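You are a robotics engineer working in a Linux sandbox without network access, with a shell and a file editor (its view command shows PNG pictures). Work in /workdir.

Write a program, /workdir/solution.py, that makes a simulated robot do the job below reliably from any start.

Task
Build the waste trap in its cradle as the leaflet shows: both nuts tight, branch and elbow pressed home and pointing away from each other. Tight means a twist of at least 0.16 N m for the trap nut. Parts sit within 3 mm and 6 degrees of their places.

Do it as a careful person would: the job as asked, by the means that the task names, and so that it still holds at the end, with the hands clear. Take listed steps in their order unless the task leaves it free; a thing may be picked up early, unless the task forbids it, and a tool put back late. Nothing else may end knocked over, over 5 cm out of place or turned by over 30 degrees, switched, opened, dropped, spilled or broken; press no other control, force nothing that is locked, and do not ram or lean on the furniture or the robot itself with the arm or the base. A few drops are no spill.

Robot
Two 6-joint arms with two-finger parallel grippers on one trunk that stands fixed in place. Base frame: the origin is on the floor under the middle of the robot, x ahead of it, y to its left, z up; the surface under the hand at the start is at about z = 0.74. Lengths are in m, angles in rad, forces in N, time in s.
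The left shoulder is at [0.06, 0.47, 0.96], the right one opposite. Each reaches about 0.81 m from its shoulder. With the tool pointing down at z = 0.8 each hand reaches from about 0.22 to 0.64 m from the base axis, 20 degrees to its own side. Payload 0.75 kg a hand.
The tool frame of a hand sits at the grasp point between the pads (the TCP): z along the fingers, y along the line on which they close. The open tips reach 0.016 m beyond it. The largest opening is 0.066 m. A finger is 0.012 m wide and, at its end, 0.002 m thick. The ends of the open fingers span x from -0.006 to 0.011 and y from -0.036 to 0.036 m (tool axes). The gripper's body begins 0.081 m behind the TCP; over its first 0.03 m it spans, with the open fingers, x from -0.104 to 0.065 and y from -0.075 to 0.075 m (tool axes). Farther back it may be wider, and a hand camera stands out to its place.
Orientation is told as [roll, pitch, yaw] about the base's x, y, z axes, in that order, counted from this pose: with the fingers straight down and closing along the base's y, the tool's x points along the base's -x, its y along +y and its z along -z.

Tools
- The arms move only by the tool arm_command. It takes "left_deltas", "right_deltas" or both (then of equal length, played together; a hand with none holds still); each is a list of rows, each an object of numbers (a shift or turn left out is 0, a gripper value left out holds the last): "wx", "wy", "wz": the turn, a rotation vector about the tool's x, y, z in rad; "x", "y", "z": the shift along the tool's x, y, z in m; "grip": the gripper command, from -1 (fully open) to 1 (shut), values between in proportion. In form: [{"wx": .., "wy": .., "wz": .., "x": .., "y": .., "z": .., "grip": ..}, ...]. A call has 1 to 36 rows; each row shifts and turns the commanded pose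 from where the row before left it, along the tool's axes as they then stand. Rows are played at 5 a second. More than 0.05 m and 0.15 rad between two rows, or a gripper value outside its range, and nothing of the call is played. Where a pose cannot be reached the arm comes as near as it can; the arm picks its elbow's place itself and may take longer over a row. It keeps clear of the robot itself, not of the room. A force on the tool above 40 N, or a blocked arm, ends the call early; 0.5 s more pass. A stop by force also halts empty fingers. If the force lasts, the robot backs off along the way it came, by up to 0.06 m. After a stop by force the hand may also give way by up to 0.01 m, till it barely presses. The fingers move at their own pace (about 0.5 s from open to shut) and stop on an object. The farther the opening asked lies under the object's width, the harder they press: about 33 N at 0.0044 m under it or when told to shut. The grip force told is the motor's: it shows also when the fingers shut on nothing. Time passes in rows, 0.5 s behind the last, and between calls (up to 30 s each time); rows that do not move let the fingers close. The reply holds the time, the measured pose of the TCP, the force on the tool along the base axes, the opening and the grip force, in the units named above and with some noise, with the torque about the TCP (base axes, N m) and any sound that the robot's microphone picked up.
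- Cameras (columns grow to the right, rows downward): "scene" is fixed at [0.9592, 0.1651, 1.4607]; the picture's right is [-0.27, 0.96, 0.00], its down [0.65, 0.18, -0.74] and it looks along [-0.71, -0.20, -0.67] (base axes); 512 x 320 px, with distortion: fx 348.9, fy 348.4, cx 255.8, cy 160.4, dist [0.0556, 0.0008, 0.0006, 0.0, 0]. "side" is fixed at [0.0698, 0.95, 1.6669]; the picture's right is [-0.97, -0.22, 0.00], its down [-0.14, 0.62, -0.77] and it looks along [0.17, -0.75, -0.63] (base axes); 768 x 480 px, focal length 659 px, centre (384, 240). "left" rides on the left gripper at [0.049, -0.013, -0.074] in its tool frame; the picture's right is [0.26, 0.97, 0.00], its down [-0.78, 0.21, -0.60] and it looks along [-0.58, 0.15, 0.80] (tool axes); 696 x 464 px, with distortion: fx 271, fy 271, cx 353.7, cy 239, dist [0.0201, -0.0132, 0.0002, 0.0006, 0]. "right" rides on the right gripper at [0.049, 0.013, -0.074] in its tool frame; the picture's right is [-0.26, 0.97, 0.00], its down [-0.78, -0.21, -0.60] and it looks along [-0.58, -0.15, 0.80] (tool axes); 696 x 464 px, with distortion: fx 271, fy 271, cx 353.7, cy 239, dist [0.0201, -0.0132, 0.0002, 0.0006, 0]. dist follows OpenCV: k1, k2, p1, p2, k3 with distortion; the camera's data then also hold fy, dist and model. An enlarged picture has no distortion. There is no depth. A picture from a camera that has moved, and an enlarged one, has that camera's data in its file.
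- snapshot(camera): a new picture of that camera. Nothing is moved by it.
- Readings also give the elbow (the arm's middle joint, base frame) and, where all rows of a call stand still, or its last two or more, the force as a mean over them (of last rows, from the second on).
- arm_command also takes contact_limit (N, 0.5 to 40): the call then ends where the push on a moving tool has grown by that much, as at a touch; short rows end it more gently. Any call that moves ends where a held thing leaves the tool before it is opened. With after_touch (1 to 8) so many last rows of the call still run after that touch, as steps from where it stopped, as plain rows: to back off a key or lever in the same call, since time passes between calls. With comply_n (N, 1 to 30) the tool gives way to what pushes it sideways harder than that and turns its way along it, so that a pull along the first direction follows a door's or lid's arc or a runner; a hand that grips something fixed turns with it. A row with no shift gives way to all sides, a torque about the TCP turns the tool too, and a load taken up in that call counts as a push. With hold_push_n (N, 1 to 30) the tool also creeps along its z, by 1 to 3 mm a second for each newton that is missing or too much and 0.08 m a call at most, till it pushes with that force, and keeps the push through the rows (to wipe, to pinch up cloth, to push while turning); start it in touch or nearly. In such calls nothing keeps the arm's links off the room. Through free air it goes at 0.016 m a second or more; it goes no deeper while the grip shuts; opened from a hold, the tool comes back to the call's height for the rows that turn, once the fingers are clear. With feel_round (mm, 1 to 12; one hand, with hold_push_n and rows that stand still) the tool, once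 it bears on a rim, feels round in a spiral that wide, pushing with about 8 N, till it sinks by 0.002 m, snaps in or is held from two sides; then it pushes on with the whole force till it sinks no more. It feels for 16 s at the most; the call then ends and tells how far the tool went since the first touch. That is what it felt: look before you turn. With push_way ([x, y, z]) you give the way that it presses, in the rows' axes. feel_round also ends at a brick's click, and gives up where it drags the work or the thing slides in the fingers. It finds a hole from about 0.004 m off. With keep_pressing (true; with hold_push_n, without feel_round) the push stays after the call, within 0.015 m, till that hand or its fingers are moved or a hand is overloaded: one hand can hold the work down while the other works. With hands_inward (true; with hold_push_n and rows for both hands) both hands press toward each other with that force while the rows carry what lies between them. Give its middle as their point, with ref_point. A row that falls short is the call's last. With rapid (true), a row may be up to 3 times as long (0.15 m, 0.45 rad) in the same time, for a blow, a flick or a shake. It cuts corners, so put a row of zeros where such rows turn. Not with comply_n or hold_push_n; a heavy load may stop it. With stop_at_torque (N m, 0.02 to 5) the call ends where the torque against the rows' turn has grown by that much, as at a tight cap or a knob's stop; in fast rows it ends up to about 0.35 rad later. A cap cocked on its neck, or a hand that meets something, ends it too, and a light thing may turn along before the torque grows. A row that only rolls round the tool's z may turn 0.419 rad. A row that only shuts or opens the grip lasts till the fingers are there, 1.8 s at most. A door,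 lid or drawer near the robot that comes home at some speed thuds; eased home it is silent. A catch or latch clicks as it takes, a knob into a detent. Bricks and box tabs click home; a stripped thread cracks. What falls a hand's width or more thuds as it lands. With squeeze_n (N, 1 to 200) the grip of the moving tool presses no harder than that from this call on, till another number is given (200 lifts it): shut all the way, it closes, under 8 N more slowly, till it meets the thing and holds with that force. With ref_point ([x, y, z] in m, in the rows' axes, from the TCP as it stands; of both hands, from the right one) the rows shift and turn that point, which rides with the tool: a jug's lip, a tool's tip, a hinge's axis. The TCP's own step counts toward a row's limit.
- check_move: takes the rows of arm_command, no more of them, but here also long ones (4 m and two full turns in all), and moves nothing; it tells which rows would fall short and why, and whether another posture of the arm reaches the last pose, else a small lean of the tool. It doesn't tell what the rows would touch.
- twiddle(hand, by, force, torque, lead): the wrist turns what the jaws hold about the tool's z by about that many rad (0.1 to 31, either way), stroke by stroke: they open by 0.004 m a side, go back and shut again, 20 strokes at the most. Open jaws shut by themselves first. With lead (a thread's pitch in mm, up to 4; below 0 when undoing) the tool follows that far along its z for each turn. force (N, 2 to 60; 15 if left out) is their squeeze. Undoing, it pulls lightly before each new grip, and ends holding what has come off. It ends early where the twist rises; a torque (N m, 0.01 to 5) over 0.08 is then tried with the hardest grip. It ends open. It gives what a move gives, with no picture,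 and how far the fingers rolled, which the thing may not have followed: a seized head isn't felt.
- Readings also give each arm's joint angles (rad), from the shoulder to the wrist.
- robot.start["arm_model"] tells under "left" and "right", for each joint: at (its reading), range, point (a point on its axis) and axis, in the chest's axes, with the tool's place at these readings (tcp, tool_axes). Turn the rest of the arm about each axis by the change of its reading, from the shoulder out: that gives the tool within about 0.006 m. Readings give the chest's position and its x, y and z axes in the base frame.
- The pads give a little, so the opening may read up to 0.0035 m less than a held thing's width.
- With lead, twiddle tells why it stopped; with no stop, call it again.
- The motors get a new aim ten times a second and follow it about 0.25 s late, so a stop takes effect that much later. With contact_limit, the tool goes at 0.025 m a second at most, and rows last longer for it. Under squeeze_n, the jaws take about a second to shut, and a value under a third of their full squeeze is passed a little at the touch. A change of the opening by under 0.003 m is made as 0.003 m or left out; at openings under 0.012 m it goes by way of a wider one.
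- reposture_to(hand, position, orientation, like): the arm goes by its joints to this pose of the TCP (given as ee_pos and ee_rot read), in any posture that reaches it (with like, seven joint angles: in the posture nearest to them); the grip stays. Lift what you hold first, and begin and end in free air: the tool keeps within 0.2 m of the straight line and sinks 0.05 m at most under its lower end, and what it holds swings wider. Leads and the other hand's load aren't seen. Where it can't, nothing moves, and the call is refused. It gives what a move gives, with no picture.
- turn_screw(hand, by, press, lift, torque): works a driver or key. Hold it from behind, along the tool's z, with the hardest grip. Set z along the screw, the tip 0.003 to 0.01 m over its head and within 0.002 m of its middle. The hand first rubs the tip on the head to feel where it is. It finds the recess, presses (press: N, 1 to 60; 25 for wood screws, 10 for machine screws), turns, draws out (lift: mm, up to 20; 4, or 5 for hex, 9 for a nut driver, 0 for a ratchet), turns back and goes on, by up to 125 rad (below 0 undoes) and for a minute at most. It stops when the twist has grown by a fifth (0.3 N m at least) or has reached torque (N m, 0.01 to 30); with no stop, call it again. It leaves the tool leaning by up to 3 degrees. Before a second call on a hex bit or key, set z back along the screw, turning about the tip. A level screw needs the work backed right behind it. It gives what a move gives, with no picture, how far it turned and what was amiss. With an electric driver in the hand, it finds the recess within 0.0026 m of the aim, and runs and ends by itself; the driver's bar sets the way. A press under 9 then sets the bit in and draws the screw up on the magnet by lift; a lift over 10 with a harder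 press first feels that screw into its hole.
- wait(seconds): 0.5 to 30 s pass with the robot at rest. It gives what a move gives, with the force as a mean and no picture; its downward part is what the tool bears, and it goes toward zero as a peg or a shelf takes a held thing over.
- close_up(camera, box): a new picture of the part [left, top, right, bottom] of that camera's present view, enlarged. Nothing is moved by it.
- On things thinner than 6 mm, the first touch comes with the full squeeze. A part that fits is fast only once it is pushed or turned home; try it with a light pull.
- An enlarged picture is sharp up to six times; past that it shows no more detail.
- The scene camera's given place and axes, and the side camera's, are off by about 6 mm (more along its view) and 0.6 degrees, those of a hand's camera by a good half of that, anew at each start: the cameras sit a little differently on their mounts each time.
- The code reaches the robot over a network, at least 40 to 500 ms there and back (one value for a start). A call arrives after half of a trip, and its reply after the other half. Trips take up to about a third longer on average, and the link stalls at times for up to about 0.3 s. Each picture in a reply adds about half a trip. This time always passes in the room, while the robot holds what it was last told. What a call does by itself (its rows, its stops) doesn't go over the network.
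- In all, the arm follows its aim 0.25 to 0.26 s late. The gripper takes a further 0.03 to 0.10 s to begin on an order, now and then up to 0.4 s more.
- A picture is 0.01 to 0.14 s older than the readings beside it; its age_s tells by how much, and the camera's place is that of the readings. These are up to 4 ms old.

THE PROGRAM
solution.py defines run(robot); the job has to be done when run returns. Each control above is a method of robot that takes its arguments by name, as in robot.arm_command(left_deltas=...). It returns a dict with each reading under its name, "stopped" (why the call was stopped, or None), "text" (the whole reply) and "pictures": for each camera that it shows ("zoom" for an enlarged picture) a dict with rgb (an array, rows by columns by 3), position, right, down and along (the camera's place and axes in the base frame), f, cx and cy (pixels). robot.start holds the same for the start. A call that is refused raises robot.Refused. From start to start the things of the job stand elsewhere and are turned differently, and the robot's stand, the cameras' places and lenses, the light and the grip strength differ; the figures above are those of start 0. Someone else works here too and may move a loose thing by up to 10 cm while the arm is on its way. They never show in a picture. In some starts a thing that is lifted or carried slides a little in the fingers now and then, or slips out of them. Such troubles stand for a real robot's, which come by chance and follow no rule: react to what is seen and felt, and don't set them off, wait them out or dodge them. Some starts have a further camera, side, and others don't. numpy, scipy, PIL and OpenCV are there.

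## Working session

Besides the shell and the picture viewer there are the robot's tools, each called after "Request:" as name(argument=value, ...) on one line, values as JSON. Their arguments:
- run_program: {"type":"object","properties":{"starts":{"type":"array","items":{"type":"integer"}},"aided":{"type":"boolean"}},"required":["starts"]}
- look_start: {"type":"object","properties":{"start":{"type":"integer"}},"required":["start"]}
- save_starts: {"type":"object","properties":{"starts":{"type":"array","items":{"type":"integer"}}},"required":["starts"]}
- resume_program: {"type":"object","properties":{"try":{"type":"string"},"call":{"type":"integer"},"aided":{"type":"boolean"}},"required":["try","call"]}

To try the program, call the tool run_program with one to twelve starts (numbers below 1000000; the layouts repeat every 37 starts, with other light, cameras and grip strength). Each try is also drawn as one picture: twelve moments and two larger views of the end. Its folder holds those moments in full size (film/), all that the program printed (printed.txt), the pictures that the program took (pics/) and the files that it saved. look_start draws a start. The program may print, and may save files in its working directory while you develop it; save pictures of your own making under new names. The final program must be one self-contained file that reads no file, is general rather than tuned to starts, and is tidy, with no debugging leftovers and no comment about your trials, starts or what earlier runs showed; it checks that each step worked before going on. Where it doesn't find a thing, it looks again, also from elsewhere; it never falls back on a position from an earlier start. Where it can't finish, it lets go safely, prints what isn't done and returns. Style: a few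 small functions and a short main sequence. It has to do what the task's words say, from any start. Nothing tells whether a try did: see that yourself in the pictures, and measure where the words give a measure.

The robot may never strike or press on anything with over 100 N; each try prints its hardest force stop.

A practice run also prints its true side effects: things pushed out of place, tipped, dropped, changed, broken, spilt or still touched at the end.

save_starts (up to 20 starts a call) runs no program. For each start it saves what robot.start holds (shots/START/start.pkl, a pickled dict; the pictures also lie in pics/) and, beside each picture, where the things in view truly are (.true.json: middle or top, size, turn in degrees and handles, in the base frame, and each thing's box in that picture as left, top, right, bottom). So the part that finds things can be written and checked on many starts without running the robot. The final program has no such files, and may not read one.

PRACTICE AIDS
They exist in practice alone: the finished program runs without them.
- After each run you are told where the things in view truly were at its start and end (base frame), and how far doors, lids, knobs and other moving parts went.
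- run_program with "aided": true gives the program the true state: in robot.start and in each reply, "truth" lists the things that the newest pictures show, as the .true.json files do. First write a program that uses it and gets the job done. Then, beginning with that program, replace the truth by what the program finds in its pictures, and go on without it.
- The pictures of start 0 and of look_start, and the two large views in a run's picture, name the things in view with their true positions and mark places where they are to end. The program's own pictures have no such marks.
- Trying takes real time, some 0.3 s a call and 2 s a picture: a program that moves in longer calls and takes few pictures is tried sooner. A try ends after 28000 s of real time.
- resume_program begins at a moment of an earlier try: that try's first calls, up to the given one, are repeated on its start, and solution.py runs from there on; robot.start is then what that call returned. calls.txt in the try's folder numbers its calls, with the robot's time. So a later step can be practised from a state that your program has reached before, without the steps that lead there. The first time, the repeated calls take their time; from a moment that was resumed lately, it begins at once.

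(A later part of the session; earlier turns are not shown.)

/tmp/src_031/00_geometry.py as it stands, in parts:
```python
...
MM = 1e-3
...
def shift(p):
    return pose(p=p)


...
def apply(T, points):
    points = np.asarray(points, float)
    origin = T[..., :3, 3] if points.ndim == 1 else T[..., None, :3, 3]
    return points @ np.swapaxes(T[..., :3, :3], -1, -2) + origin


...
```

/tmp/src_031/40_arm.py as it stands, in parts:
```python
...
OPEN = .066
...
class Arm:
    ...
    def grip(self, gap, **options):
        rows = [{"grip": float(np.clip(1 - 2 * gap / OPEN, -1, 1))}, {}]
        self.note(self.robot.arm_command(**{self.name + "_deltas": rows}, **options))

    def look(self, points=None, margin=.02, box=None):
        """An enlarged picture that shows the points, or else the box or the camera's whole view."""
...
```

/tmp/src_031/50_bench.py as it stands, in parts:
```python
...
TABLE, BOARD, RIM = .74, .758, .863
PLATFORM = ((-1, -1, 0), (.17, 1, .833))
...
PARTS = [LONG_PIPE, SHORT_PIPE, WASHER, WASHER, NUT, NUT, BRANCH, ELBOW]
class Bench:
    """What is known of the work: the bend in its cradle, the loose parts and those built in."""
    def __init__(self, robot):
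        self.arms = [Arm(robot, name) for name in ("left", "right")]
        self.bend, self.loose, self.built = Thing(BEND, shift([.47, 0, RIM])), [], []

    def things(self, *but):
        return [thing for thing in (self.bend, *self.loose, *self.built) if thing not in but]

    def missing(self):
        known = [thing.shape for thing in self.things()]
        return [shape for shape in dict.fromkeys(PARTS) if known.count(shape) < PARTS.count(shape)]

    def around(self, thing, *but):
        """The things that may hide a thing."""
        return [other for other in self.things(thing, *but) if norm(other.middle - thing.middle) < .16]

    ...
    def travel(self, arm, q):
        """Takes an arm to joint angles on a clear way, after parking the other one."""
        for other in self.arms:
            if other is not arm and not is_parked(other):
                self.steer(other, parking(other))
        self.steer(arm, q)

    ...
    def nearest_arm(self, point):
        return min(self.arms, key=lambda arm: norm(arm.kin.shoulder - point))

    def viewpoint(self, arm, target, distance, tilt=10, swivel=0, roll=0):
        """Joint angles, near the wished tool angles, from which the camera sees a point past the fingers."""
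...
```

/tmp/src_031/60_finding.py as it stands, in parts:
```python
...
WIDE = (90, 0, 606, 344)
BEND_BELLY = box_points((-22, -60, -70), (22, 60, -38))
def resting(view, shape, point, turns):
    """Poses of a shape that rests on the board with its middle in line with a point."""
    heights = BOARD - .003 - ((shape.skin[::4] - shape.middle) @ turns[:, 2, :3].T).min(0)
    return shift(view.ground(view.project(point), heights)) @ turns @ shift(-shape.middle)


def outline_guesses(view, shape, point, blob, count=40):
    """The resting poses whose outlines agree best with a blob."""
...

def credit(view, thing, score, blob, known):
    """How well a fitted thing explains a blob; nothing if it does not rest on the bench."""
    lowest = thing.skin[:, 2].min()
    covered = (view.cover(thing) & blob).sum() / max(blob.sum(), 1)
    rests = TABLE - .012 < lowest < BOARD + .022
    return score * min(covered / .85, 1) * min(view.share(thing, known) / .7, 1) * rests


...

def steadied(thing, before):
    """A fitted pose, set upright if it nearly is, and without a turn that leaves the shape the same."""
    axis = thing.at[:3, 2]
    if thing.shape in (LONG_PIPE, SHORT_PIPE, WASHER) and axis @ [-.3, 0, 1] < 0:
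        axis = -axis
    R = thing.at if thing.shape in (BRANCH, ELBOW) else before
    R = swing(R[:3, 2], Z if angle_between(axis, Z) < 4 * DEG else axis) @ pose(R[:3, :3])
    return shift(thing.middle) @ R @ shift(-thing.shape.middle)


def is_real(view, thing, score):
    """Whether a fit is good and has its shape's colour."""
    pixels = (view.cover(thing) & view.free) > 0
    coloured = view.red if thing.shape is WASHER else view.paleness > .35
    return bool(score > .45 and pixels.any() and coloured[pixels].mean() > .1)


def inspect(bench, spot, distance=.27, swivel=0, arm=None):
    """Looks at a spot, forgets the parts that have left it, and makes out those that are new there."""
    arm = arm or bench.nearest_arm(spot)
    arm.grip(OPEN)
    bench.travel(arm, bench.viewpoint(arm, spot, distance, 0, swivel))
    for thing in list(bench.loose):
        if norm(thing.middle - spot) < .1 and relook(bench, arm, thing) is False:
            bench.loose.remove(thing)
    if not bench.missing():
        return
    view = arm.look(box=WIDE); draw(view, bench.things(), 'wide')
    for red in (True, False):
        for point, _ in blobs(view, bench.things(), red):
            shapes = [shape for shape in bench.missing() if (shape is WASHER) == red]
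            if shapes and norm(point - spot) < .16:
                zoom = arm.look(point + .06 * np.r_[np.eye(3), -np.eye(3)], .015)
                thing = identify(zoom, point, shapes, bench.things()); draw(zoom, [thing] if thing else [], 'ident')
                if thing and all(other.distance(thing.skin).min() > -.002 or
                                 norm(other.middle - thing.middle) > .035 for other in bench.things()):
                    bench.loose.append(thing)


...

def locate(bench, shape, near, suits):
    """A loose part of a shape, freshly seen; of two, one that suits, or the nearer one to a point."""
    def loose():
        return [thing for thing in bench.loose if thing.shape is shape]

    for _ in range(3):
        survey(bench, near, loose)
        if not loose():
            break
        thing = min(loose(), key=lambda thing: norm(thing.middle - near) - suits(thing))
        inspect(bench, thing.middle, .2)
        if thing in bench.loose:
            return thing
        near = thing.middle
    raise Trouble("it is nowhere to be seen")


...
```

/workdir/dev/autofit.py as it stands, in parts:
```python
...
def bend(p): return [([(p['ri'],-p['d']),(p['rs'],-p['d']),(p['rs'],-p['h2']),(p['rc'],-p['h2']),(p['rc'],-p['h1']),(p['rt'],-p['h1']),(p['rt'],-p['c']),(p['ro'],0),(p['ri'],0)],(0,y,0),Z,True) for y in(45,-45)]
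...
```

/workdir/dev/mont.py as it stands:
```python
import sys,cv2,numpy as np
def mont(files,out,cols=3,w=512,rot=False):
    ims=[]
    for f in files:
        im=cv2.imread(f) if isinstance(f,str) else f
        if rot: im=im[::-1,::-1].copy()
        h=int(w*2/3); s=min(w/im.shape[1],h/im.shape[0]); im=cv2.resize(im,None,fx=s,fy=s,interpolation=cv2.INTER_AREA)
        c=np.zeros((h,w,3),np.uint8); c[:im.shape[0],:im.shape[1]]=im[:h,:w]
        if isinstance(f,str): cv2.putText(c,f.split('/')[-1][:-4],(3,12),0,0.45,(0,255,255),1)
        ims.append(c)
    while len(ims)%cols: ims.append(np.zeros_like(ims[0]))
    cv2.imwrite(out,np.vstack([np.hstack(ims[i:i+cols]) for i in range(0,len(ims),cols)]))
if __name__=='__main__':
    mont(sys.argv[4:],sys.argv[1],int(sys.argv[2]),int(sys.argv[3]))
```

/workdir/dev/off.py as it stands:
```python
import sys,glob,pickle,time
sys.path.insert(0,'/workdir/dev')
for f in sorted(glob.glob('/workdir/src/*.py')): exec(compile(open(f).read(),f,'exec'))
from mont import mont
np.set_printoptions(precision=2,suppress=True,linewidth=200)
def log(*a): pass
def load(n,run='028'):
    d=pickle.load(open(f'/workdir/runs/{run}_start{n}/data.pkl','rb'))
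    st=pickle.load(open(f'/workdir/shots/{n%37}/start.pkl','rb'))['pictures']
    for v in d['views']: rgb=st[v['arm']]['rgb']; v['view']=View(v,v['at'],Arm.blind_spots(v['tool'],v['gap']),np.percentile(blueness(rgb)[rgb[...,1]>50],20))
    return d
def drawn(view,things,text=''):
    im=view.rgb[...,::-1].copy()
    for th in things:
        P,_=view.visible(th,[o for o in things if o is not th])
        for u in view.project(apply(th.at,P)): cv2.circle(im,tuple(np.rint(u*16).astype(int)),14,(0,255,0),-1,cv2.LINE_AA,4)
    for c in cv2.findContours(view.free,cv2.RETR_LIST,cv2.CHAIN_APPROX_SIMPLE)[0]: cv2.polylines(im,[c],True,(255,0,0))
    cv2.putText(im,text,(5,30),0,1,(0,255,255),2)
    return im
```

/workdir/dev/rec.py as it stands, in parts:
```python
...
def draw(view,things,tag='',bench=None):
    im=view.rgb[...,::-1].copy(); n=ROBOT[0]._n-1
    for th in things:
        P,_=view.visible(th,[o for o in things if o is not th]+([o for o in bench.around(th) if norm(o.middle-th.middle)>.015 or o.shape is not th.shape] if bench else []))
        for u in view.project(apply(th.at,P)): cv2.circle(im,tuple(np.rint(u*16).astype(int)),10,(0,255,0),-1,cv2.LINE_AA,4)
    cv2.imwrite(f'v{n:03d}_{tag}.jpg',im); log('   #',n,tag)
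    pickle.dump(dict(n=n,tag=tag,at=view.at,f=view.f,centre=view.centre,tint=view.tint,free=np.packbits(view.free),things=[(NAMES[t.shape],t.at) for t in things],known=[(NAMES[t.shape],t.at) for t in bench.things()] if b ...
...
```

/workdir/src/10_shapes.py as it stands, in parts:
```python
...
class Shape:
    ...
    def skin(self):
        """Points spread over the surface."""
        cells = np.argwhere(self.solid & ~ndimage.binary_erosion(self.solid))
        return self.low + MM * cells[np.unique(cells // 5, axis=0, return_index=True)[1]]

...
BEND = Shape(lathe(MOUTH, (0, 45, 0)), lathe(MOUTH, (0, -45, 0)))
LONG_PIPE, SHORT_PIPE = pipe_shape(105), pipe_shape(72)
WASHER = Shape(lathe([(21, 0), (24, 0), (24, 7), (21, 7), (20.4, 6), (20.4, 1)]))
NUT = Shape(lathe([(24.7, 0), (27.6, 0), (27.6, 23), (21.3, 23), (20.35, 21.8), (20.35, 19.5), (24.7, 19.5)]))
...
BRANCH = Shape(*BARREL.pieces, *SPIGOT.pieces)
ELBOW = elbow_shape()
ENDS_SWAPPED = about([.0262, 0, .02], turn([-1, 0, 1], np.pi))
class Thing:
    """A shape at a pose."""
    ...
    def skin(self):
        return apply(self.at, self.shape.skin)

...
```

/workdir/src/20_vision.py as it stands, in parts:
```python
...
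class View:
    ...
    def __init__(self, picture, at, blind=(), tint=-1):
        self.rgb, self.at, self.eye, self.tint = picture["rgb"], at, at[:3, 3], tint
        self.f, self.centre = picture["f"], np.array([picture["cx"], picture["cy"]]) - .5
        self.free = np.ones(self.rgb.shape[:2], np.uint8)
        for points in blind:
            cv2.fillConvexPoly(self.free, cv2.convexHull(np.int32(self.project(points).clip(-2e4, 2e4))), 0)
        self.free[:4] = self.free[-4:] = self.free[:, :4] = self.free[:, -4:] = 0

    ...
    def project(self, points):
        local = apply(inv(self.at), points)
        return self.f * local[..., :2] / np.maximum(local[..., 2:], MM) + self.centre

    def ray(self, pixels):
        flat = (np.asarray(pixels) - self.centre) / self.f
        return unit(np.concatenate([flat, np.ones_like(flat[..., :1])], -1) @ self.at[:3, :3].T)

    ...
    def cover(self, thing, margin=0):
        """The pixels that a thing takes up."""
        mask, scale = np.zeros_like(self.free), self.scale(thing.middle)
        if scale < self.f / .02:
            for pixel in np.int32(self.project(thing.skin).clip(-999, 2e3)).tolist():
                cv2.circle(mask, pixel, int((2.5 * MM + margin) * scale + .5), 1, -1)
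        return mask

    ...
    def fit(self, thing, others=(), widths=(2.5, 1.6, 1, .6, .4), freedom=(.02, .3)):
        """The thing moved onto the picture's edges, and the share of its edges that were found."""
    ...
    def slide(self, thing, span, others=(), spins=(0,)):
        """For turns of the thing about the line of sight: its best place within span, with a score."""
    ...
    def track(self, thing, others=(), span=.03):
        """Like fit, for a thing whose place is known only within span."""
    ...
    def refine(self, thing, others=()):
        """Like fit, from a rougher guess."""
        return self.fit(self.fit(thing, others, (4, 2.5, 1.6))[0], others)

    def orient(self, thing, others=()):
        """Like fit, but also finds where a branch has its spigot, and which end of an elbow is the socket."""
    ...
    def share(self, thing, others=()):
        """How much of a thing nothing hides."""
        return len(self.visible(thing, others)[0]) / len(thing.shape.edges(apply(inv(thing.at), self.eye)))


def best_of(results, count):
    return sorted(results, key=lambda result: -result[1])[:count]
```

```bash
cd /workdir && for r in 031_start0 031_start2 031_start4 031_start7 031_start10 031_start23; do echo "=== $r"; grep -E '^(lower|carry|SEAT|TROUBLE|down)' runs/$r/log.txt | sed -E 's/^lower (\[[^]]*\]).*/\1/; s/^down.*/down/; s/^carry.*lean/\ncarry lean/' | tr -s ' ' | sed -E 's/([0-9]\.[0-9])[0-9]/\1/g; s/\[ /[/; s/ \]/]/' | tr '\n' ' ' | sed 's/carry/\n carry/g' | cut -c1-700; echo; done
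```

```text
=== 031_start0
 
 carry lean 7 yaw -165 [-1.5 2.2 17.4] [-1.4 1.2 2.8] [0.5 -0.8 2.2] [-0.4 -0.3 -5.9] down SEAT long 0.8 [0.3 0.2 -0.6] [ 0.0 -0.0]  
 carry lean 1 yaw 0 [-2.8 -2.7 13.3] [-0.8 -1.4 -1.5] [-0.4 -0.7 0.3] [1.0 0.5 0.3] [0.3 -0.3 -0.9] [0.3 0.5 -1.8] [-0.3 0.4 -5.5] down SEAT short 0.8 [-0.5 1.0 -0.2] [0.1 -0.0]  
 carry lean 8 yaw 30 [-1.8 1.3 14.9] [-1.0 -0.2 2.9] [-0.4 0.0 0.7] [0.6 0.1 -1.4] [0.4 0.2 -4.4] SEAT washer 0.8 [-0.4 -0.4 -0.1] [-1.2 0.6]  
 carry lean 7 yaw 45 [-1.6 0.3 18.3] [3.1 -0.9 1.1] [-0.3 -1.2 1.8] [-0.6 -0.7 1.7] [-1.6 0.6 1.6] [-0.0 0.6 1.7] [0.6 1.3 -1.6] [0.1 0.1 -1.4] [0.1 0.1 -1.6] SEAT washer 0.8 [0.1 0.5 -2.5] [-0.4 -0.6] TROUBLE nut it is no longer where it was  
 carry lean 15 yaw -135 [0.6 2.1 4.9] [1.0 0.6 -1.6] [-1.3 -0.1 2.] [-0.7 0.0 2.1] [0.8 -0.0 -0.8] [0.5 0.0 -2.5] [0.0 -0.1 -5.0] down SEAT nut 0.7 [-0.9 -0.0 2.0] [-0.4 0.0]  
 carry lean 0 yaw 45 [-8.0 2.7 19.7] [1.9 7.2 4.9] [-2.8 -3.8 18.5] [-1.0 -1.0 -5.2] down SEAT nut 0.3 [1.0 -0.6 3.9] [9.0 7.5] TROUBLE nut it is nowhere to be seen TROUBLE nut it is nowhere to be seen TROUBLE nut it is nowhere to be seen TROUBLE nut it is nowhere to be seen TROUBLE nut it is nowhere to be seen TROUBLE nut it is nowhere to be seen TROUBLE nut it is nowhere to be seen 

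=== 031_start2
 
 carry lean 8 yaw -0 [-2.6 -2.4 -0.8] [-2.8 -2.1 -0.6] [0.0 -0.2 0.8] [3.7 3.3 0.8] [1.5 -0. 13.4] [1.2 -0.0 5.2] [-0.3 -0.3 2.9] [-0.0 0.3 -3.2] down SEAT long 0.7 [-1.1 -0.4 -0.4] [0.3 0.1]  
 carry lean 1 yaw -0 [-0.3 -0.8 18.9] [-0.4 -0.3 4.2] [0.2 0.0 -5.0] down SEAT short 0.8 [-0.4 -0.6 -0.5] [0.4 -0.0]  
 carry lean 8 yaw 0 [-1.2 -0.3 0.2] [-0.2 0.1 0.1] [0.9 0.8 -1.2] [0.4 -0.5 -1.3] [0.5 -0.3 -1.6] SEAT washer 0.8 [-0.0 -0.3 -1.8] [-0.0 -0.3]  
 carry lean 9 yaw -0 [-0.5 -0.7 19.5] [-1.3 -0.0 2.1] [-1.5 -0.1 1.6] [0.8 -0.4 1.9] [1.1 0.4 -1.7] [-0.6 -0.7 -1.5] [-2.1 -0.9 -0.1] [-0.3 0.8 3.0] [3.2 2.0 1.0] [-0.1 -0.3 -0.1] [0.0 -0.3 -1.9] SEAT washer 0.9 [-0.5 -1.2 -1.6] [0.3 -0.5]  
 carry lean 15 yaw 180 [1.5 -1.1 18.9] [0.0 0.9 6.6] [-0.3 0.1 -5.0] down SEAT nut 0.6 [-2.4 -2.1 1.7] [-0.1 0.0]  
 carry lean 67 yaw 30 [-2.9 1.6 19.1] [3.0 -1.2 6.2] [3.5 0.1 4.4] [0.1 -0.2 1.3] [-0.1 0.1 -1.3] [0.6 0.8 -2.4] [-1.2 -0.2 -2.3] [-3.4 -0.1 0.6] [-0.9 0.1 2.2] [2.0 -0.6 -0.8] [0.8 0.3 17.2] [-0.5 -0.7 5.9] [0.7 -0.8 -1.4] [0.1 0.0 0.4] [-0.4 1.1 -2.4] [-1.3 0.5 0.6] [-1.1 0.1 0.6] [1.2 -0.1 3.7] [-0.1 -1.1 2.2] [-0.5 -0.4 3.0] [2.6 0.1 -1.5] [-0.1 0.3 16.3] [1.4 -0.2 3.4] [4.2 0.7 6.2] TROUBLE nut it does not find its seat SEAT nut 0.8 [-0.8 -0.2 1.4] [0.7 -0.5] 

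=== 031_start4
 
 carry lean 8 yaw 45 [-3.3 3.4 3.8] [-0.2 0.1 1.4] [0.5 -0.1 -3.4] down SEAT long 0.7 [0.4 -0.0 -1.1] [ 0.2 -0.0]  
 carry lean 15 yaw 45 [0.0 -4.9 12.3] [-0.1 -1.5 2.9] [-0.9 -0.6 1.5] [-1.5 -0.2 0.9] [-1.2 -0.3 1.1] [0.3 0.8 1.5] [1.2 0.9 -1.2] [-0.4 -0.6 -2.1] [-0.5 -0.5 -1.8] [0.4 0.5 -3.7] down SEAT short 0.8 [0.0 1.2 0.2] [0.1 -0.2]  
 carry lean 9 yaw -0 [-0.7 -1.3 19.2] [-0.9 -0.0 4.6] [-0.6 0.6 -2.9] SEAT washer 0.9 [0.0 -0.1 -0.5] [-1.1 -0.3]  
 carry lean 20 yaw 0 [-4.2 -1.3 13.1] [-0.1 -0.3 2.3] [0.3 0.4 -4.2] SEAT washer 0.8 [-1.1 -0.3 -2.4] [-0.4 0.2]  
 carry lean 15 yaw 30 [0.1 -0.6 18.4] [-1.1 1.1 4.9] [0.5 1.3 -0.2] [-0.4 0.8 -0.0] [0.3 -0.0 -2.8] [-0.0 0.2 -4.5] down SEAT nut 0.7 [-2.0 3.1 0.9] [0.1 -1.3]  
 carry lean 15 yaw -60 [1.8 0.0 16.6] [-3.1 -1.3 2.4] [-0.5 -0.5 0.6] [-1.1 0.5 -5.1] down SEAT nut 0.7 [-0.8 1.5 0.1] [-0.0 -0.1] TROUBLE branch the hand met something TROUBLE branch the hand met something TROUBLE branch the hand met something TROUBLE branch the hand met something TROUBLE branch the hand met something TROUBLE branch the hand met something TROUBLE branch the hand met something TROUBLE branch the hand met something 

=== 031_start7
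 
 carry lean 7 yaw -30 [-3.0 2.0 13.0] [-0.1 1.1 -0.9] [-0.0 0.1 -3.6] down SEAT long 0.7 [0.4 -1.4 0.2] [0.4 0.5]  
 carry lean 0 yaw -0 [-0.5 -4.0 14.6] [-1.8 -2.1 2.8] [-0.4 0.5 -1.1] [0.3 1.4 -1.7] [-1.3 -0.1 -0.9] [-0.3 -0.1 2.7] [0.6 1.3 -2.9] [-1.2 -0.8 -2.1] [0.1 -0.9 3.6] [2.4 0.8 -0.5] [-2.2 -2.3 5.1] [-0.4 1.1 2.8] [0.2 0.6 3.2] [0.6 0.1 -3.3] down SEAT short 0.8 [-0.8 -0.2 -1.0] [0.2 0.2]  
 carry lean 16 yaw 30 [1.0 1.6 1.8] [0.1 -0.1 1.3] [0.4 -1.0 -3.0] SEAT washer 0.4 [-0.7 -0.2 1.2] [-11.3 6.6]  
 carry lean 16 yaw 75 [-1.1 0.6 8.7] [0.5 -0.0 -2.] [0.8 0.0 -2.1] SEAT washer 0.6 [-0.7 -1.4 5.3] [0.6 -0.5] TROUBLE washer it is nowhere to be seen TROUBLE washer it is nowhere to be seen TROUBLE washer it is nowhere to be seen TROUBLE washer it is nowhere to be seen TROUBLE washer it is nowhere to be seen TROUBLE washer it is nowhere to be seen TROUBLE washer it is nowhere to be seen TROUBLE washer it is nowhere to be seen 

=== 031_start10
 
 carry lean 8 yaw -15 [-4.6 3.7 15.9] [-2.7 1.5 0.7] [-0.2 0.1 -3.6] down SEAT long 0.7 [0.1 0.6 0.] [0.0 -0.3] TROUBLE short it is nowhere to be seen  
 carry lean 46 yaw -15 [-2.8 -3.3 0.4] [-0.2 1.0 1.4] [-0.2 1.6 2.0] [-0.5 -1.8 0.9] [1.4 -1.2 1.8] [0.4 0.1 1.7] [-0.8 1.1 -1.9] [-0.7 -1.3 -1.3] [-0.0 1.9 2.2] [-0.3 -2.2 1.5] [1.0 0.3 3.2] [1.7 1.6 4.4] [0.2 0.1 1.1] [-0.9 0.4 -0.9] [-0.7 0.6 -1.3] [1.2 0.6 -0.6] [0.2 -2.8 10.8] [-2.4 -2.3 0.4] [0.1 1.4 4.0] [0.3 2.2 5.1] [1.2 0.6 3.9] [0.2 1.0 2.7] [-0.3 -0.0 1.6] [-0.1 0.4 -2.5] TROUBLE short it does not find its seat  
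 carry lean 46 yaw 60 SEAT short 0.2 [-2.5 1.9 28.3] [0.0 0.8]  
 carry lean 23 yaw 15 [-2.9 -0.5 10.9] [-1.4 0.5 2.8] [-0.4 -0.1 -2.5] [0.6 -0.2 -2.5] [0.5 -0.4 -2.5] [0.8 0.4 -4.8] down SEAT short 0.8 [-0.6 1.0 -0.7] [0.0 -0.3]  
 carry lean 16 yaw 30 [0.9 2.3 -0.3] [1.0 2.3 -0.5] [-1.2 -0.2 -0.5] [-2.7 -2.7 0.7] [0.2 1. 1.7] [1.0 -0.4 5.1] [0.8 -1.4 3.7] [0.2 -0.3 0.5] [0.5 0.2 -3.1] SEAT washer 0.8 [-0.2 -1.4 -2.1] [-1.0 -0.5]  
 carry lean 31 yaw 30 [-3.4 1.7 0.4] [1.6 -0.7 0.6] [-1.2 0.9 -0.9] [-1.0 1.2 -0.7] [0.0 1.2 -0.6] [1.0 0.2 3.8] [1. -0.1 4.5] [1.3 -1.5 4.5] [-0.0 -1.0 2.4] [0.6 -0.1 2.4] [-0.8 -0.1 -0.5] [0.2 -0.5 -1.4] SEAT washer 0.9 [1.6 -0.4 -0.6] [-0.5 -0.2]  
 carry lean 15 yaw 75 [-1.0 1.2 -0.8] [-1.0 0.5 -2.4] [-1.7 -1.0 1.6] [1.0 0.3 4.3] [1.0 -0.7 2.0] [0.4 -1.2 1.0] [-1.7 0.4 1.0] [0.1 -0.0 3.6] [2.5 -0.4 1.] [2.5 -0.3 0.9] [2.5 -0.5 0.1] [-0.6 0.8 -1.0] [-0.7 0.8 -0.3] [-3.0 0.5 3.3] [-0.0 -1.6 4.7] [0.2 -0.7 1.9] [0.5 -1.3 -1.3] [0.3 -0.9 -0.8] [-0.4 0.7 -0.8] [1.1 -0.9 -0.1] [0.1 2.6 6.5] [1.1 1.1 1.6] [0.7 0.3 1.4] [0.9 -0.5 0.1] TROUBLE nut it does not find its seat  
 carry lean 23 yaw -0 SEAT nut 0.3 [-1.7 -6.3 47.4] [4.6 -9.5]  
 carry lean 15 yaw -45 [-1.2 0.7 -1.5] [-1.2 0.8 -1.7] [-0.9 0.8 1.2] [0.3 0.1 3.5] [1.5 -0.8 0.5] [-0.8 -0.7 0.1] [-0.6 -0.7 0.2] [0.4 -0.4 0.7] [1.6 -0.9 0.4] [3.1 -1.3 7.7] [0.5 1.8 2.9] [-0.2 -0.2 0.0] [0.0 -0.3 -1.0] [-0.0 -0.2 -1.3] [0.1 -0.1 -1.3] [4.3 -1.4 9.0] [0.0 0.1 3.1] [-0. -0.3 0.5] [-0.4 0.0 -3.6] down SEAT nut 0.7 [-0.8 -0.3 0.9] [0.0 -0.1]  
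 carry lean 23 yaw -60 [-5.4 -5.6 17.3] [0.1 0.2 1.5] [1.0 -0.5 8.1] [2.4 0.8 7.9] [2.5 0.2 -0.9] [-2.6 -1.7 5.4] [-1.6 -0.2 8.2] [-0.6 0.8 1.1] [2.8 3.1 5.2] [0.0 -0.4 0.6] [3.3 1.2 -3.4] [-1.4 -0.7 -5.5] down SEAT nut 0.8 [-1.3 1.5 2.1] [0.3 -0.]  
 carry lean 39 yaw 90 [-0.3 2.2 16.2] [-1.1 1.2 -1.9] [-0.6 0.6 -1.3] [-0.8 0.1 -0.5] [0.3 -0.5 -3.5] down SEAT branch 0.5 [3.9 -2.2 -0.9] [-1.7 -0.3] TROUBLE elbow it is no longer where it was TROUBLE elbow it is no longer where it was TROUBLE elbow it is no longer where it was TROUBLE elbow it is no longer where it was TROUBLE elbow it is no longer where it was TROUBLE elbow it is no longer where it was TROUBLE elbow it is no longer where it was TROUBLE elbow it is no longer where it was 

=== 031_start23
 
 carry lean 52 yaw 30 [-4.2 1.4 16.0] [-1.8 1.5 0.6] [-0.6 0.6 1.3] [0.9 -0.0 -0.0] [0.1 0.1 -3.0] down SEAT long 0.7 [-1.0 -0.9 0.0] [0.4 0.2]  
 carry lean 15 yaw -0 [-1.7 -2.0 13.3] [-1.7 -0.9 2.6] [-1.6 -0.7 2.4] [1.0 1.1 3.4] [1.0 1.0 1.4] [-0.3 0.7 -0.1] [-1.1 -0.5 -1.4] [-0.1 -1.5 -1.3] [0.1 0.0 1.9] [0.4 0.3 -1.1] [-0.0 0.3 -3.2] down SEAT short 0.7 [1.3 0.5 0.2] [0.1 -0.3]  
 carry lean 31 yaw -30 [-1.7 -1.4 19.9] [0.2 0.6 3.6] [-0.3 0.4 -2.6] SEAT washer 0.0 [0.0 -0.6 72.3] [-1.3 1.1]  
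 carry lean 32 yaw -75 [2.7 -2.7 -0.5] [3.3 -1.5 -1.6] [2.2 -0.3 -1.3] [-6.0 -0.3 0.0] [-3.1 2.7 24.2] [-0.3 0.0 8.5] [0.0 1.4 -3.1] SEAT washer 0.9 [0.7 -0.5 -1.3] [-0.1 -0.2] TROUBLE washer it is nowhere to be seen TROUBLE washer it is nowhere to be seen TROUBLE washer it is nowhere to be seen TROUBLE washer it is nowhere to be seen TROUBLE washer it is nowhere to be seen TROUBLE washer it is nowhere to be seen TROUBLE washer it is nowhere to be seen TROUBLE washer it is nowhere to be seen 
```

```bash
cd /workdir && python3 - <<'E'
import re
p='src/50_bench.py'; s=open(p).read()
s=s.replace('''    def missing(self):
        known = [thing.shape for thing in self.things()]
        return [shape for shape in dict.fromkeys(PARTS) if known.count(shape) < PARTS.count(shape)]
''','''    def missing(self, *but):
        known = [thing.shape for thing in self.things(*but)]
        return [shape for shape in dict.fromkeys(PARTS) if known.count(shape) < PARTS.count(shape)]

    def bears(self, thing):
        """Whether a thing lies on the board or on the table."""
        ahead, across, _ = np.abs(apply(inv(self.bend.at), thing.middle))
        return ahead < .24 and across < .46 and TABLE - .012 < thing.skin[:, 2].min() < BOARD + .022
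''')
s=s.replace('''        self.bend, self.loose, self.built = Thing(BEND, shift([.47, 0, RIM])), [], []
''','''        self.bend, self.loose, self.built = Thing(BEND, shift([.47, 0, RIM])), [], []
        self.failed_grasps = []
''')
open(p,'w').write(s)
p='src/60_finding.py'; s=open(p).read()
a=s.index('def credit('); b=s.index('def steadied(')
s=s[:a]+'''def credit(bench, view, thing, score, blob):
    """How well a fitted thing explains a blob."""
    covered = (view.cover(thing) & blob).sum() / max(blob.sum(), 1)
    return score * min(covered / .85, 1) * min(view.share(thing, bench.things()) / .8, 1) * bench.bears(thing)


def identify(bench, view, point, red):
    """Which part makes the blob at a point, and how it lies."""
    found, known, results = blobs(bench, view, red), bench.things(), []
    if not found:
        return None
    point, blob = min(found, key=lambda blob: norm(blob[0] - point))
    for lying in (False, True):
        for shape in [shape for shape in bench.missing(*bench.loose) if (shape is WASHER) == red]:
            if lying:
                guesses = best_of([result for guess in outline_guesses(view, shape, point, blob)
                                   for result in view.slide(guess, .006, known, (-.12, 0, .12))], 8)
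            else:
                upright = resting(view, shape, point, np.eye(4)[None])[0]
                guesses = view.slide(Thing(shape, upright), .06, known)
                guesses += [result for guess, _ in guesses for result in view.slide(guess, .02, known)]
            for guess, _ in guesses:
                thing, score = view.refine(guess, known)
                results.append((thing, credit(bench, view, thing, score, blob)))
        for thing, score in best_of(results, 1):
            log('identify', lying, point, [(NAMES[t.shape], round(c, 2)) for t, c in best_of(results, 4)])
            if score > (.47 if lying else .63):
                return view.orient(thing, known)[0]
    return None


def blobs(bench, view, red):
    """Pale or red patches over the table that nothing known explains: their places and pixels."""
    pixels = np.dstack(np.meshgrid(*map(np.arange, view.free.shape[::-1])))
    ground = view.ground(pixels, BOARD)
    ahead, across, _ = np.moveaxis(apply(inv(bench.bend.at), ground), -1, 0)
    area = ((ground - view.eye) @ view.at[:3, 2] / view.f) ** 2
    mask = np.uint8(view.red if red else view.pale) & (np.abs(across) < .47) & (ahead > -.26)
    mask &= view.ground(pixels, PLATFORM[1][2])[..., 0] > PLATFORM[1][0] + .008
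    labels = cv2.connectedComponents(mask)[1]
    beyond, cut = (np.bincount(labels.ravel(), weights.ravel())[labels] for weights in (
        area * (ahead > .2), 1 - cv2.erode(view.free, np.ones((3, 3)))))
    mask &= ~((beyond > np.where(cut > 0, 5e-4, 6e-3)) & (ahead > .14))
    cv2.fillConvexPoly(mask, view.hull(apply(bench.bend.at, BEND_BELLY)), 0)
    for thing in bench.things():
        mask &= 1 - view.cover(thing, 3 * MM)
    count, labels = cv2.connectedComponents(mask if red else cv2.morphologyEx(mask, cv2.MORPH_OPEN, np.ones((3, 3))))
    sizes = np.bincount(labels.ravel(), area.ravel(), count)
    return [(view.ground(pixels[labels == i].mean(0), BOARD + .025), np.uint8(labels == i))
            for i in 1 + np.argsort(-sizes[1:]) if sizes[i] > (1.5e-4 if red else 5e-4)]


def relook(bench, arm, thing, span=.03):
    """Corrects a thing's pose from a new picture. Tells whether it is there, or None if it is hidden."""
    view, others = arm.look(thing.skin, span * .7 + .006), bench.around(thing)
    if view.share(thing, others) < .3:
        return None
    seen, score = view.orient(view.track(thing, others, span)[0], others)
    there = is_real(view, seen, score) and (thing not in bench.loose or bool(bench.bears(seen)))
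    log('relook', NAMES[thing.shape], there, '%.2f' % score, (seen.middle - thing.middle) * 1e3, seen.middle * 1e3); draw(view, [seen], 'relook')
    if there:
        thing.at = steadied(seen, thing.at)
    return there


'''+s[b:]
a=s.index('def inspect('); b=s.index('def locate(')
s=s[:a]+'''def inspect(bench, spot, distance, swivel=0):
    """Looks at a spot, forgets the parts that have left it, and makes out new ones. Returns the doubtful places."""
    arm, doubts = bench.nearest_arm(spot), []
    arm.grip(OPEN)
    bench.travel(arm, bench.viewpoint(arm, spot, distance, 0, swivel))
    for thing in list(bench.loose):
        if norm(thing.middle - spot) < .1 and relook(bench, arm, thing) is False:
            bench.loose.remove(thing)
    if not bench.missing():
        return doubts
    view = arm.look(box=WIDE); draw(view, bench.things(), 'wide')
    for red in (True, False):
        for point, _ in blobs(bench, view, red):
            if norm(point - spot) < .16 and any((shape is WASHER) == red for shape in bench.missing()):
                zoom = arm.look(point + .06 * np.r_[np.eye(3), -np.eye(3)], .015)
                thing = identify(bench, zoom, point, red); draw(zoom, [thing] if thing else [], 'ident')
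                if not thing:
                    doubts.append(point)
                elif all(other.distance(thing.skin).min() > -.002 or norm(other.middle - thing.middle) > .035
                         for other in bench.things()):
                    bench.loose.append(thing)
    return doubts


def survey(bench, start, enough):
    """Looks over the bench, outward from a point and then from other sides, till enough is known."""
    for swivel, distance in ((0, .3), (40, .24), (-40, .24)):
        queue, spot = [apply(bench.bend.at, [x, y, -.085]) for x in (-.14, -.02, .1) for y in (-.3, -.1, .1, .3)], start
        while queue and not enough():
            spot = queue.pop(int(np.argmin([norm((other - spot) * [1, 2, 1]) for other in queue])))
            for point in inspect(bench, spot, distance, swivel):
                if not enough() and all(thing.distance(point) > .02 for thing in bench.things()):
                    inspect(bench, point, .2, -swivel)


'''+s[b:]
open(p,'w').write(s)
p='src/20_vision.py'; s=open(p).read()
s=s.replace("cv2.fillConvexPoly(self.free, cv2.convexHull(np.int32(self.project(points).clip(-2e4, 2e4))), 0)","cv2.fillConvexPoly(self.free, self.hull(points), 0)")
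s=s.replace('''    def ray(self, pixels):''','''    def hull(self, points):
        return cv2.convexHull(np.int32(self.project(points).clip(-2e4, 2e4)))

    def ray(self, pixels):''')
open(p,'w').write(s)
E
cat > dev/t_id.py <<'E'
from off import *
import off
NAMES={LONG_PIPE:'long',SHORT_PIPE:'short',WASHER:'washer',NUT:'nut',BRANCH:'branch',ELBOW:'elbow',BEND:'bend'}
off.NAMES=NAMES; OUT=[]; off.log=lambda *a: OUT.append(a)
ims=[]
for n in map(int,sys.argv[2:]):
    d=load(n); b=Bench.__new__(Bench); b.bend=Thing(BEND,d['bend']); b.loose=[]; b.built=[]
    for k,v in enumerate(d['views']):
        if v['kind'] in('first','survey'): continue
        view=v['view']; c=[t for t in d['truth'] if t['name']==v['kind']]
        t=min(c,key=lambda t:norm(view.project(t['centre'])-[348,232])); t0=time.time(); OUT.clear()
        th=identify(b,view,np.array(t['centre']),'washer' in v['kind'])
        print(n,k,v['kind'][:16].ljust(16),NAMES[th.shape] if th else None,(th.middle-t['centre'])*1e3 if th else '',OUT[-1][1:2]+tuple((a,float(c)) for a,c in OUT[-1][3][:3]) if OUT else '','%.0fs'%(time.time()-t0),flush=True)
        if th and th.shape is ELBOW:
            a=view.fit(th,[b.bend])[1]; s=view.refine(Thing(ELBOW,th.at@ENDS_SWAPPED),[b.bend])[1]; print('    ends %.3f %.3f'%(a,s))
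            im=drawn(view,[th],'%d %.3f %.3f'%(n,a,s)); cv2.circle(im,tuple(np.int32(view.project(th.at[:3,3]))),6,(0,0,255),-1); cv2.imwrite(f'/tmp/el_{n}_{k}.png',im)
E
cd dev; rm -f /tmp/el_*; (OMP_NUM_THREADS=1 python3 t_id.py a 1 2 3 4 5 > /tmp/a.txt 2>&1 &  OMP_NUM_THREADS=1 python3 t_id.py b 6 7 8 9 10 > /tmp/b.txt 2>&1; wait); cat /tmp/a.txt /tmp/b.txt | tr -s ' ' | sed "s/[(',)]//g" | cut -c1-130
```

```text
1 4 trap nut nut [-1. 4.54 4.95] True nut 0.66 nut 0.66 nut 0.65 8s
1 5 outlet elbow elbow [2.18 1.09 2.46] True elbow 0.79 elbow 0.79 elbow 0.79 9s
 ends 0.789 0.462
1 7 long pipe long [-0.46 -0.17 2.46] False long 0.83 long 0.82 short 0.42 1s
1 8 short pipe None 0s
1 9 appliance branch branch [-2.48 2.5 2.92] True branch 0.76 branch 0.76 branch 0.73 9s
1 11 trap nut nut [0.82 0.94 5.56] False nut 0.65 nut 0.64 short 0.14 1s
2 3 trap nut nut [ -2.59 -17.14 0.99] False nut 0.79 nut 0.79 branch 0.45 2s
2 5 short pipe short [-9.2 -7.04 -1.35] False short 0.81 short 0.81 elbow 0.31 1s
2 6 outlet elbow None True elbow 0.41 elbow 0.39 elbow 0.38 8s
2 9 long pipe long [-2.59 -2.45 4.12] False long 0.88 long 0.87 short 0.49 1s
2 10 trap nut nut [-0.14 -3.97 7.03] True nut 0.81 nut 0.81 nut 0.8 7s
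2 11 appliance branch branch [-0.72 -6.81 4.25] True branch 0.7 branch 0.7 branch 0.7 9s
3 3 long pipe long [ 4.44 -3.6 -1.56] False long 0.68 long 0.68 short 0.32 1s
3 4 trap nut None True nut 0.37 nut 0.37 nut 0.37 6s
3 6 short pipe short [ 2.97 -4.1 0.21] False short 0.72 short 0.72 branch 0.11 1s
3 7 outlet elbow None 0s
3 10 trap nut nut [ 1.04 -2.91 6. ] False nut 0.73 nut 0.73 branch 0.39 1s
3 11 appliance branch branch [ 3.98 -3.49 3.46] True branch 0.75 branch 0.75 branch 0.75 8s
4 4 short pipe short [ 2.94 -0.42 2.07] False short 0.78 short 0.78 nut 0.36 1s
4 5 trap nut nut [ 2.44 -1.37 5.67] False nut 0.71 nut 0.71 branch 0.43 1s
4 7 trap nut nut [-1.7 4.14 5. ] False nut 0.78 nut 0.78 branch 0.42 1s
4 8 appliance branch branch [-1.88 3.69 1.48] True branch 0.72 branch 0.72 branch 0.72 9s
4 9 outlet elbow elbow [ 4.96 0.97 -5.45] True elbow 0.64 elbow 0.64 elbow 0.64 7s
 ends 0.643 0.388
4 11 long pipe long [-1.42 -0.82 0.87] False long 0.87 long 0.86 branch 0.28 1s
5 3 long pipe None 0s
5 5 short pipe short [-21.43 -8.56 5.45] False short 0.79 short 0.78 long 0.63 1s
5 6 trap nut nut [-21.61 -5.48 13.14] False nut 0.69 nut 0.68 branch 0.43 1s
5 7 outlet elbow elbow [-23.29 -14.46 -3.75] True elbow 0.67 long 0.49 elbow 0.48 6s
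 ends 0.725 0.532
5 10 trap nut nut [-4.55 -6.59 5.4 ] False nut 0.71 nut 0.71 branch 0.42 1s
5 11 appliance branch branch [-4.6 -5.71 2.88] True branch 0.72 branch 0.72 branch 0.72 7s
6 3 trap nut nut [-2.48 1.77 2.1 ] True nut 0.65 nut 0.63 nut 0.59 10s
6 5 short pipe None True short 0.47 short 0.46 short 0.45 7s
6 6 outlet elbow elbow [1.32 3.07 0.67] True elbow 0.81 elbow 0.81 elbow 0.81 10s
 ends 0.806 0.496
6 9 long pipe long [-2.64 2.04 1.58] False long 0.64 long 0.63 short 0.33 1s
6 10 trap nut nut [-2.47 2.9 4.91] False nut 0.81 nut 0.81 branch 0.44 1s
6 11 appliance branch None True branch 0.34 branch 0.34 branch 0.34 9s
7 3 trap nut nut [-1.81 1.61 3.42] False nut 0.72 nut 0.72 long 0.16 1s
7 5 short pipe short [-1.16 -1.04 0.33] False short 0.77 short 0.77 elbow 0.32 1s
7 6 outlet elbow elbow [-0.11 0.46 -0.73] True elbow 0.72 elbow 0.72 elbow 0.72 9s
 ends 0.717 0.456
7 8 long pipe long [1.2 0.33 1.24] False long 0.79 long 0.78 short 0.45 1s
7 10 trap nut nut [-2.06 1.58 4.65] False nut 0.77 nut 0.77 branch 0.34 1s
7 11 appliance branch branch [ 0.11 -0.39 1.89] True branch 0.67 branch 0.67 branch 0.67 9s
8 4 trap nut nut [-0.61 -1.7 6.32] True nut 0.68 nut 0.6 nut 0.6 7s
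8 5 outlet elbow elbow [-0.2 -3.88 1.51] True elbow 0.77 elbow 0.77 elbow 0.77 11s
 ends 0.768 0.506
8 7 short pipe short [ 1.02 -3.35 1.75] False short 0.81 short 0.8 elbow 0.32 2s
8 9 long pipe long [ 0.69 -4.22 3.8 ] False long 0.73 long 0.73 short 0.45 2s
8 10 trap nut nut [ 1.86 -5.43 5.77] False nut 0.75 nut 0.75 branch 0.45 2s
8 11 appliance branch branch [ 0.94 -1.77 4.86] True branch 0.68 branch 0.42 branch 0.42 11s
9 3 trap nut nut [ 0.29 -1. 4.67] False nut 0.78 nut 0.78 branch 0.39 1s
9 4 outlet elbow None True elbow 0.43 elbow 0.43 elbow 0.43 7s
9 7 long pipe None True long 0.29 long 0.29 nut 0.2 6s
9 8 short pipe short [1.72 0.69 2.23] False short 0.81 short 0.8 elbow 0.34 2s
9 9 trap nut None 0s
9 11 appliance branch None True long 0.36 long 0.36 short 0.36 7s
10 4 short pipe short [-4.04 8.17 3.03] False short 0.83 short 0.83 long 0.0 2s
10 5 trap nut nut [-1.26 1.91 5.24] True nut 0.57 nut 0.55 nut 0.55 11s
10 6 outlet elbow elbow [-2.9 3.02 0.36] True elbow 0.71 elbow 0.71 elbow 0.71 7s
 ends 0.711 0.433
10 8 long pipe nut [ 58.65 -89.79 -30.23] True nut 0.59 nut 0.59 nut 0.49 5s
10 9 trap nut None 0s
10 11 appliance branch branch [-7.36 0.79 4.34] True branch 0.72 branch 0.72 branch 0.72 7s
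```

```bash
cd /workdir/dev && cat > t_v.py <<'E'
from off import *
fs=[]
for n,k in ((1,8),(2,6),(3,4),(3,7),(5,3),(6,5),(6,11),(9,4),(9,7),(9,9),(9,11),(10,8),(10,9),(10,5),(8,4),(6,3)):
    d=load(n); b=Bench.__new__(Bench); b.bend=Thing(BEND,d['bend']); b.loose=[]; b.built=[]
    view=d['views'][k]['view']; im=drawn(view,[],f'{n}/{k}')
    for p,m in blobs(b,view,False):
        for c in cv2.findContours(m,cv2.RETR_LIST,cv2.CHAIN_APPROX_SIMPLE)[0]: cv2.polylines(im,[c],True,(0,0,255),2)
    fs.append(f'/tmp/q{n}_{k}.png'); cv2.imwrite(fs[-1],im)
mont(fs,'/tmp/m.png',4,380)
E
python3 t_v.py
```

```text
(no output)
```

View /tmp/m.png

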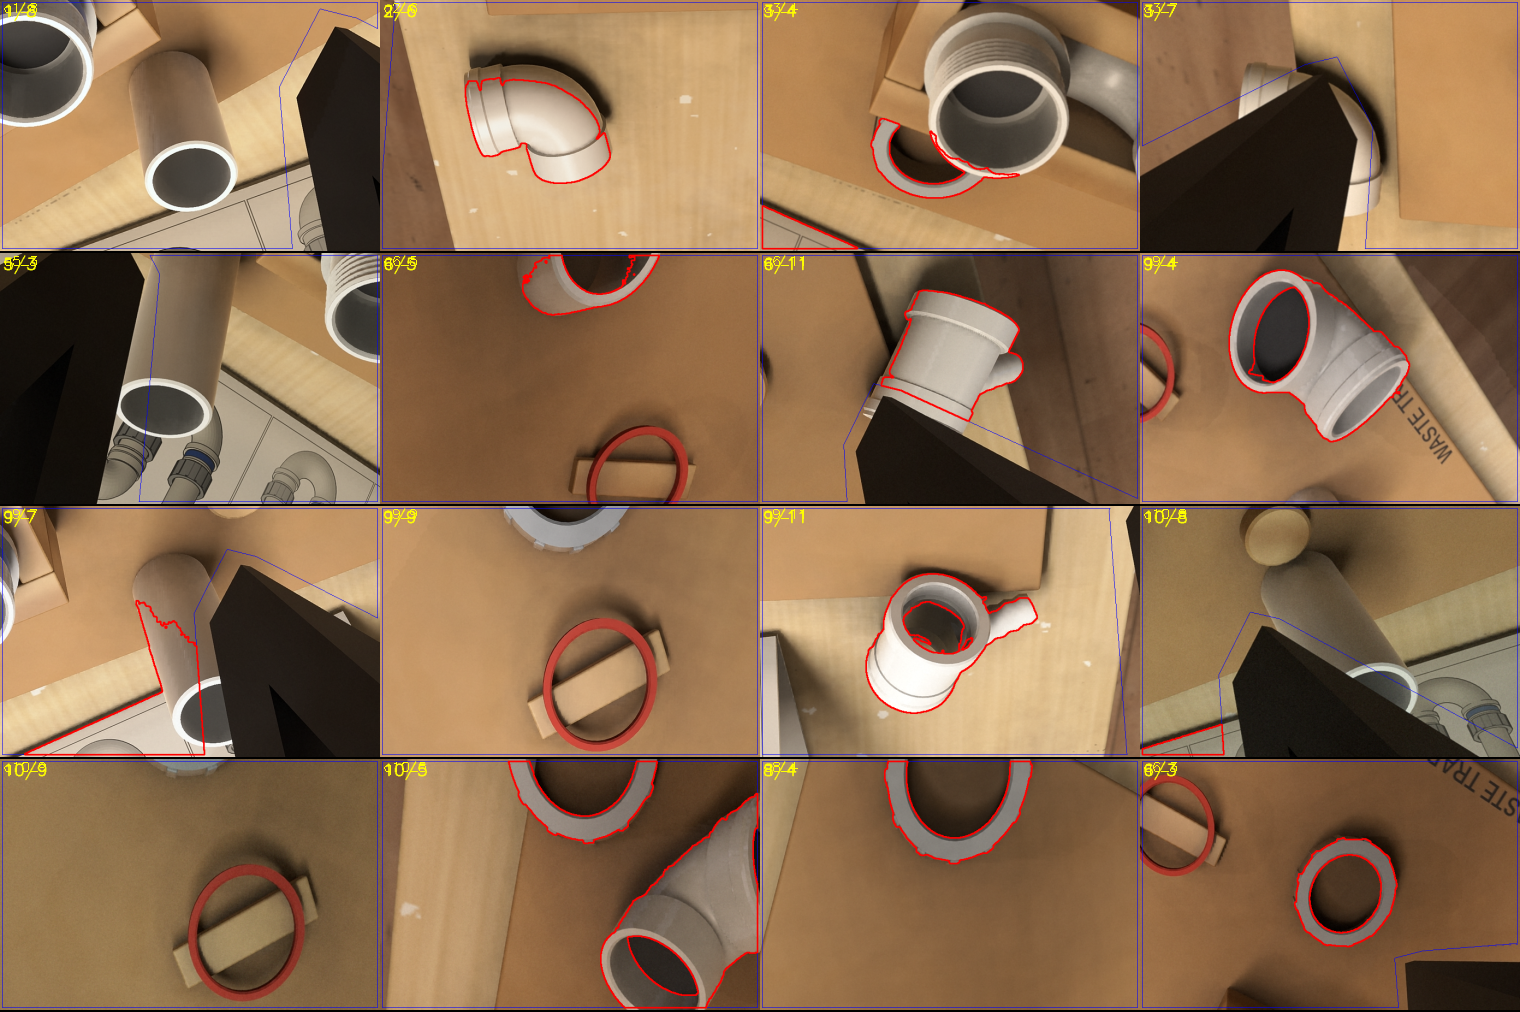

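```bash
cd /workdir/dev && cat > t_v.py <<'E'
from off import *
fs=[]
for n,k,sh in ((2,6,ELBOW),(9,4,ELBOW),(9,11,BRANCH),(6,11,BRANCH)):
    d=load(n); b=Bench.__new__(Bench); b.bend=Thing(BEND,d['bend']); b.loose=[]; b.built=[]; known=b.things()
    v=d['views'][k]; view=v['view']; t=[t for t in d['truth'] if t['name']==v['kind']][0]; print(n,k,t, view.eye)
    point,blob=min(blobs(b,view,False),key=lambda x:norm(x[0]-t['centre']))
    for cnt,top in ((40,8),(120,24)):
        t0=time.time()
        gs=best_of([r for g in outline_guesses(view,sh,point,blob,cnt) for r in view.slide(g,.006,known,(-.12,0,.12))],top)
        rs=[view.refine(g,known) for g,_ in gs]
        print([round(float(s),2) for _,s in rs],'%.1fs'%(time.time()-t0))
        th,s=best_of(rs,1)[0]; print('  best',s,(th.middle-t['centre'])*1e3,th.skin[:,2].min(),b.bears(th), view.refine(th,known)[1],view.orient(th,known)[1])
        fs.append(f'/tmp/q{n}_{k}_{cnt}.png'); cv2.imwrite(fs[-1],drawn(view,[th]))
mont(fs,'/tmp/m.png',4,380)
E
python3 t_v.py
```

```text
2 6 {'name': 'outlet elbow', 'centre': [0.598, -0.478, 0.762], 'size': [0.068, 0.048, 0.07], 'yaw': 10.0, 'tilt': 101, 'foot_top_z': [0.726, 0.799]} [ 0.24 -0.41  1.12]
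[0.45, 0.36, 0.33, 0.47, 0.24, 0.42, 0.27, 0.26] 2.5s
  best 0.469770423601468 [-21.98 -18.41   0.99] 0.7349717423315452 True 0.4560368990685687 0.4544197316441152
[0.31, 0.28, 0.32, 0.26, 0.24, 0.33, 0.27, 0.33, 0.34, 0.27, 0.34, 0.27, 0.3, 0.28, 0.45, 0.25, 0.23, 0.36, 0.33, 0.22, 0.47, 0.58, 0.58, 0.3] 5.1s
  best 0.5834650879070118 [ -6.24 -17.12  -6.32] 0.7329554546225966 True 0.5847466851258262 0.8549916124165171
9 4 {'name': 'outlet elbow', 'centre': [0.269, 0.019, 0.782], 'size': [0.068, 0.048, 0.07], 'yaw': -64.0, 'tilt': 133, 'foot_top_z': [0.728, 0.835]} [ 0.29 -0.09  1.09]
[0.43, 0.43, 0.43, 0.42, 0.43, 0.4, 0.42, 0.43] 2.5s
  best 0.432970109275518 [ 0.97 -2.08 -1.52] 0.7553281725528213 True 0.4306622343265495 0.6910303408084174
[0.43, 0.43, 0.43, 0.43, 0.39, 0.43, 0.42, 0.43, 0.4, 0.42, 0.43, 0.43, 0.43, 0.42, 0.39, 0.43, 0.42, 0.42, 0.46, 0.32, 0.39, 0.39, 0.28, 0.45] 5.7s
  best 0.46069428009031166 [  4.58 -13.97  14.52] 0.7595054114456526 True 0.440674552023717 0.466222874356293
9 11 {'name': 'appliance branch', 'centre': [0.602, 0.403, 0.768], 'size': [0.085, 0.052, 0.064], 'yaw': -96.0, 'tilt': 68, 'foot_top_z': [0.719, 0.818]} [0.3  0.37 1.12]
[0.34, 0.34, 0.32, 0.33, 0.3, 0.28, 0.31, 0.31] 2.8s
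  best 0.3421525154462993 [-28.3    0.81  15.19] 0.7442063656394642 True 0.33666984528134003 0.34001415045559746
[0.34, 0.34, 0.32, 0.33, 0.3, 0.28, 0.31, 0.31, 0.32, 0.32, 0.28, 0.34, 0.29, 0.32, 0.29, 0.29, 0.33, 0.31, 0.28, 0.32, 0.3, 0.3, 0.33, 0.29] 5.8s
  best 0.3421525154462993 [-28.3    0.81  15.19] 0.7442063656394642 True 0.33666984528134003 0.34001415045559746
6 11 {'name': 'appliance branch', 'centre': [0.519, 0.273, 0.77], 'size': [0.085, 0.052, 0.064], 'yaw': -152.0, 'tilt': 112, 'foot_top_z': [0.72, 0.819]} [0.31 0.21 1.11]
[0.55, 0.5, 0.48, 0.54, 0.54, 0.54, 0.5, 0.21] 2.3s
  best 0.5506657739786338 [-27.98  -8.92  16.77] 0.7414999992971554 True 0.524175546262942 0.79880494469904
[0.55, 0.5, 0.48, 0.54, 0.49, 0.54, 0.54, 0.5, 0.21, 0.56, 0.23, 0.24, 0.24, 0.21, 0.28, 0.23, 0.48, 0.22, 0.22, 0.21, 0.23, 0.53, 0.21, 0.2] 5.5s
  best 0.5551342843294045 [-27.99  -8.92  16.8 ] 0.7415208709077489 True 0.5234595993138568 0.7987827111963957
```

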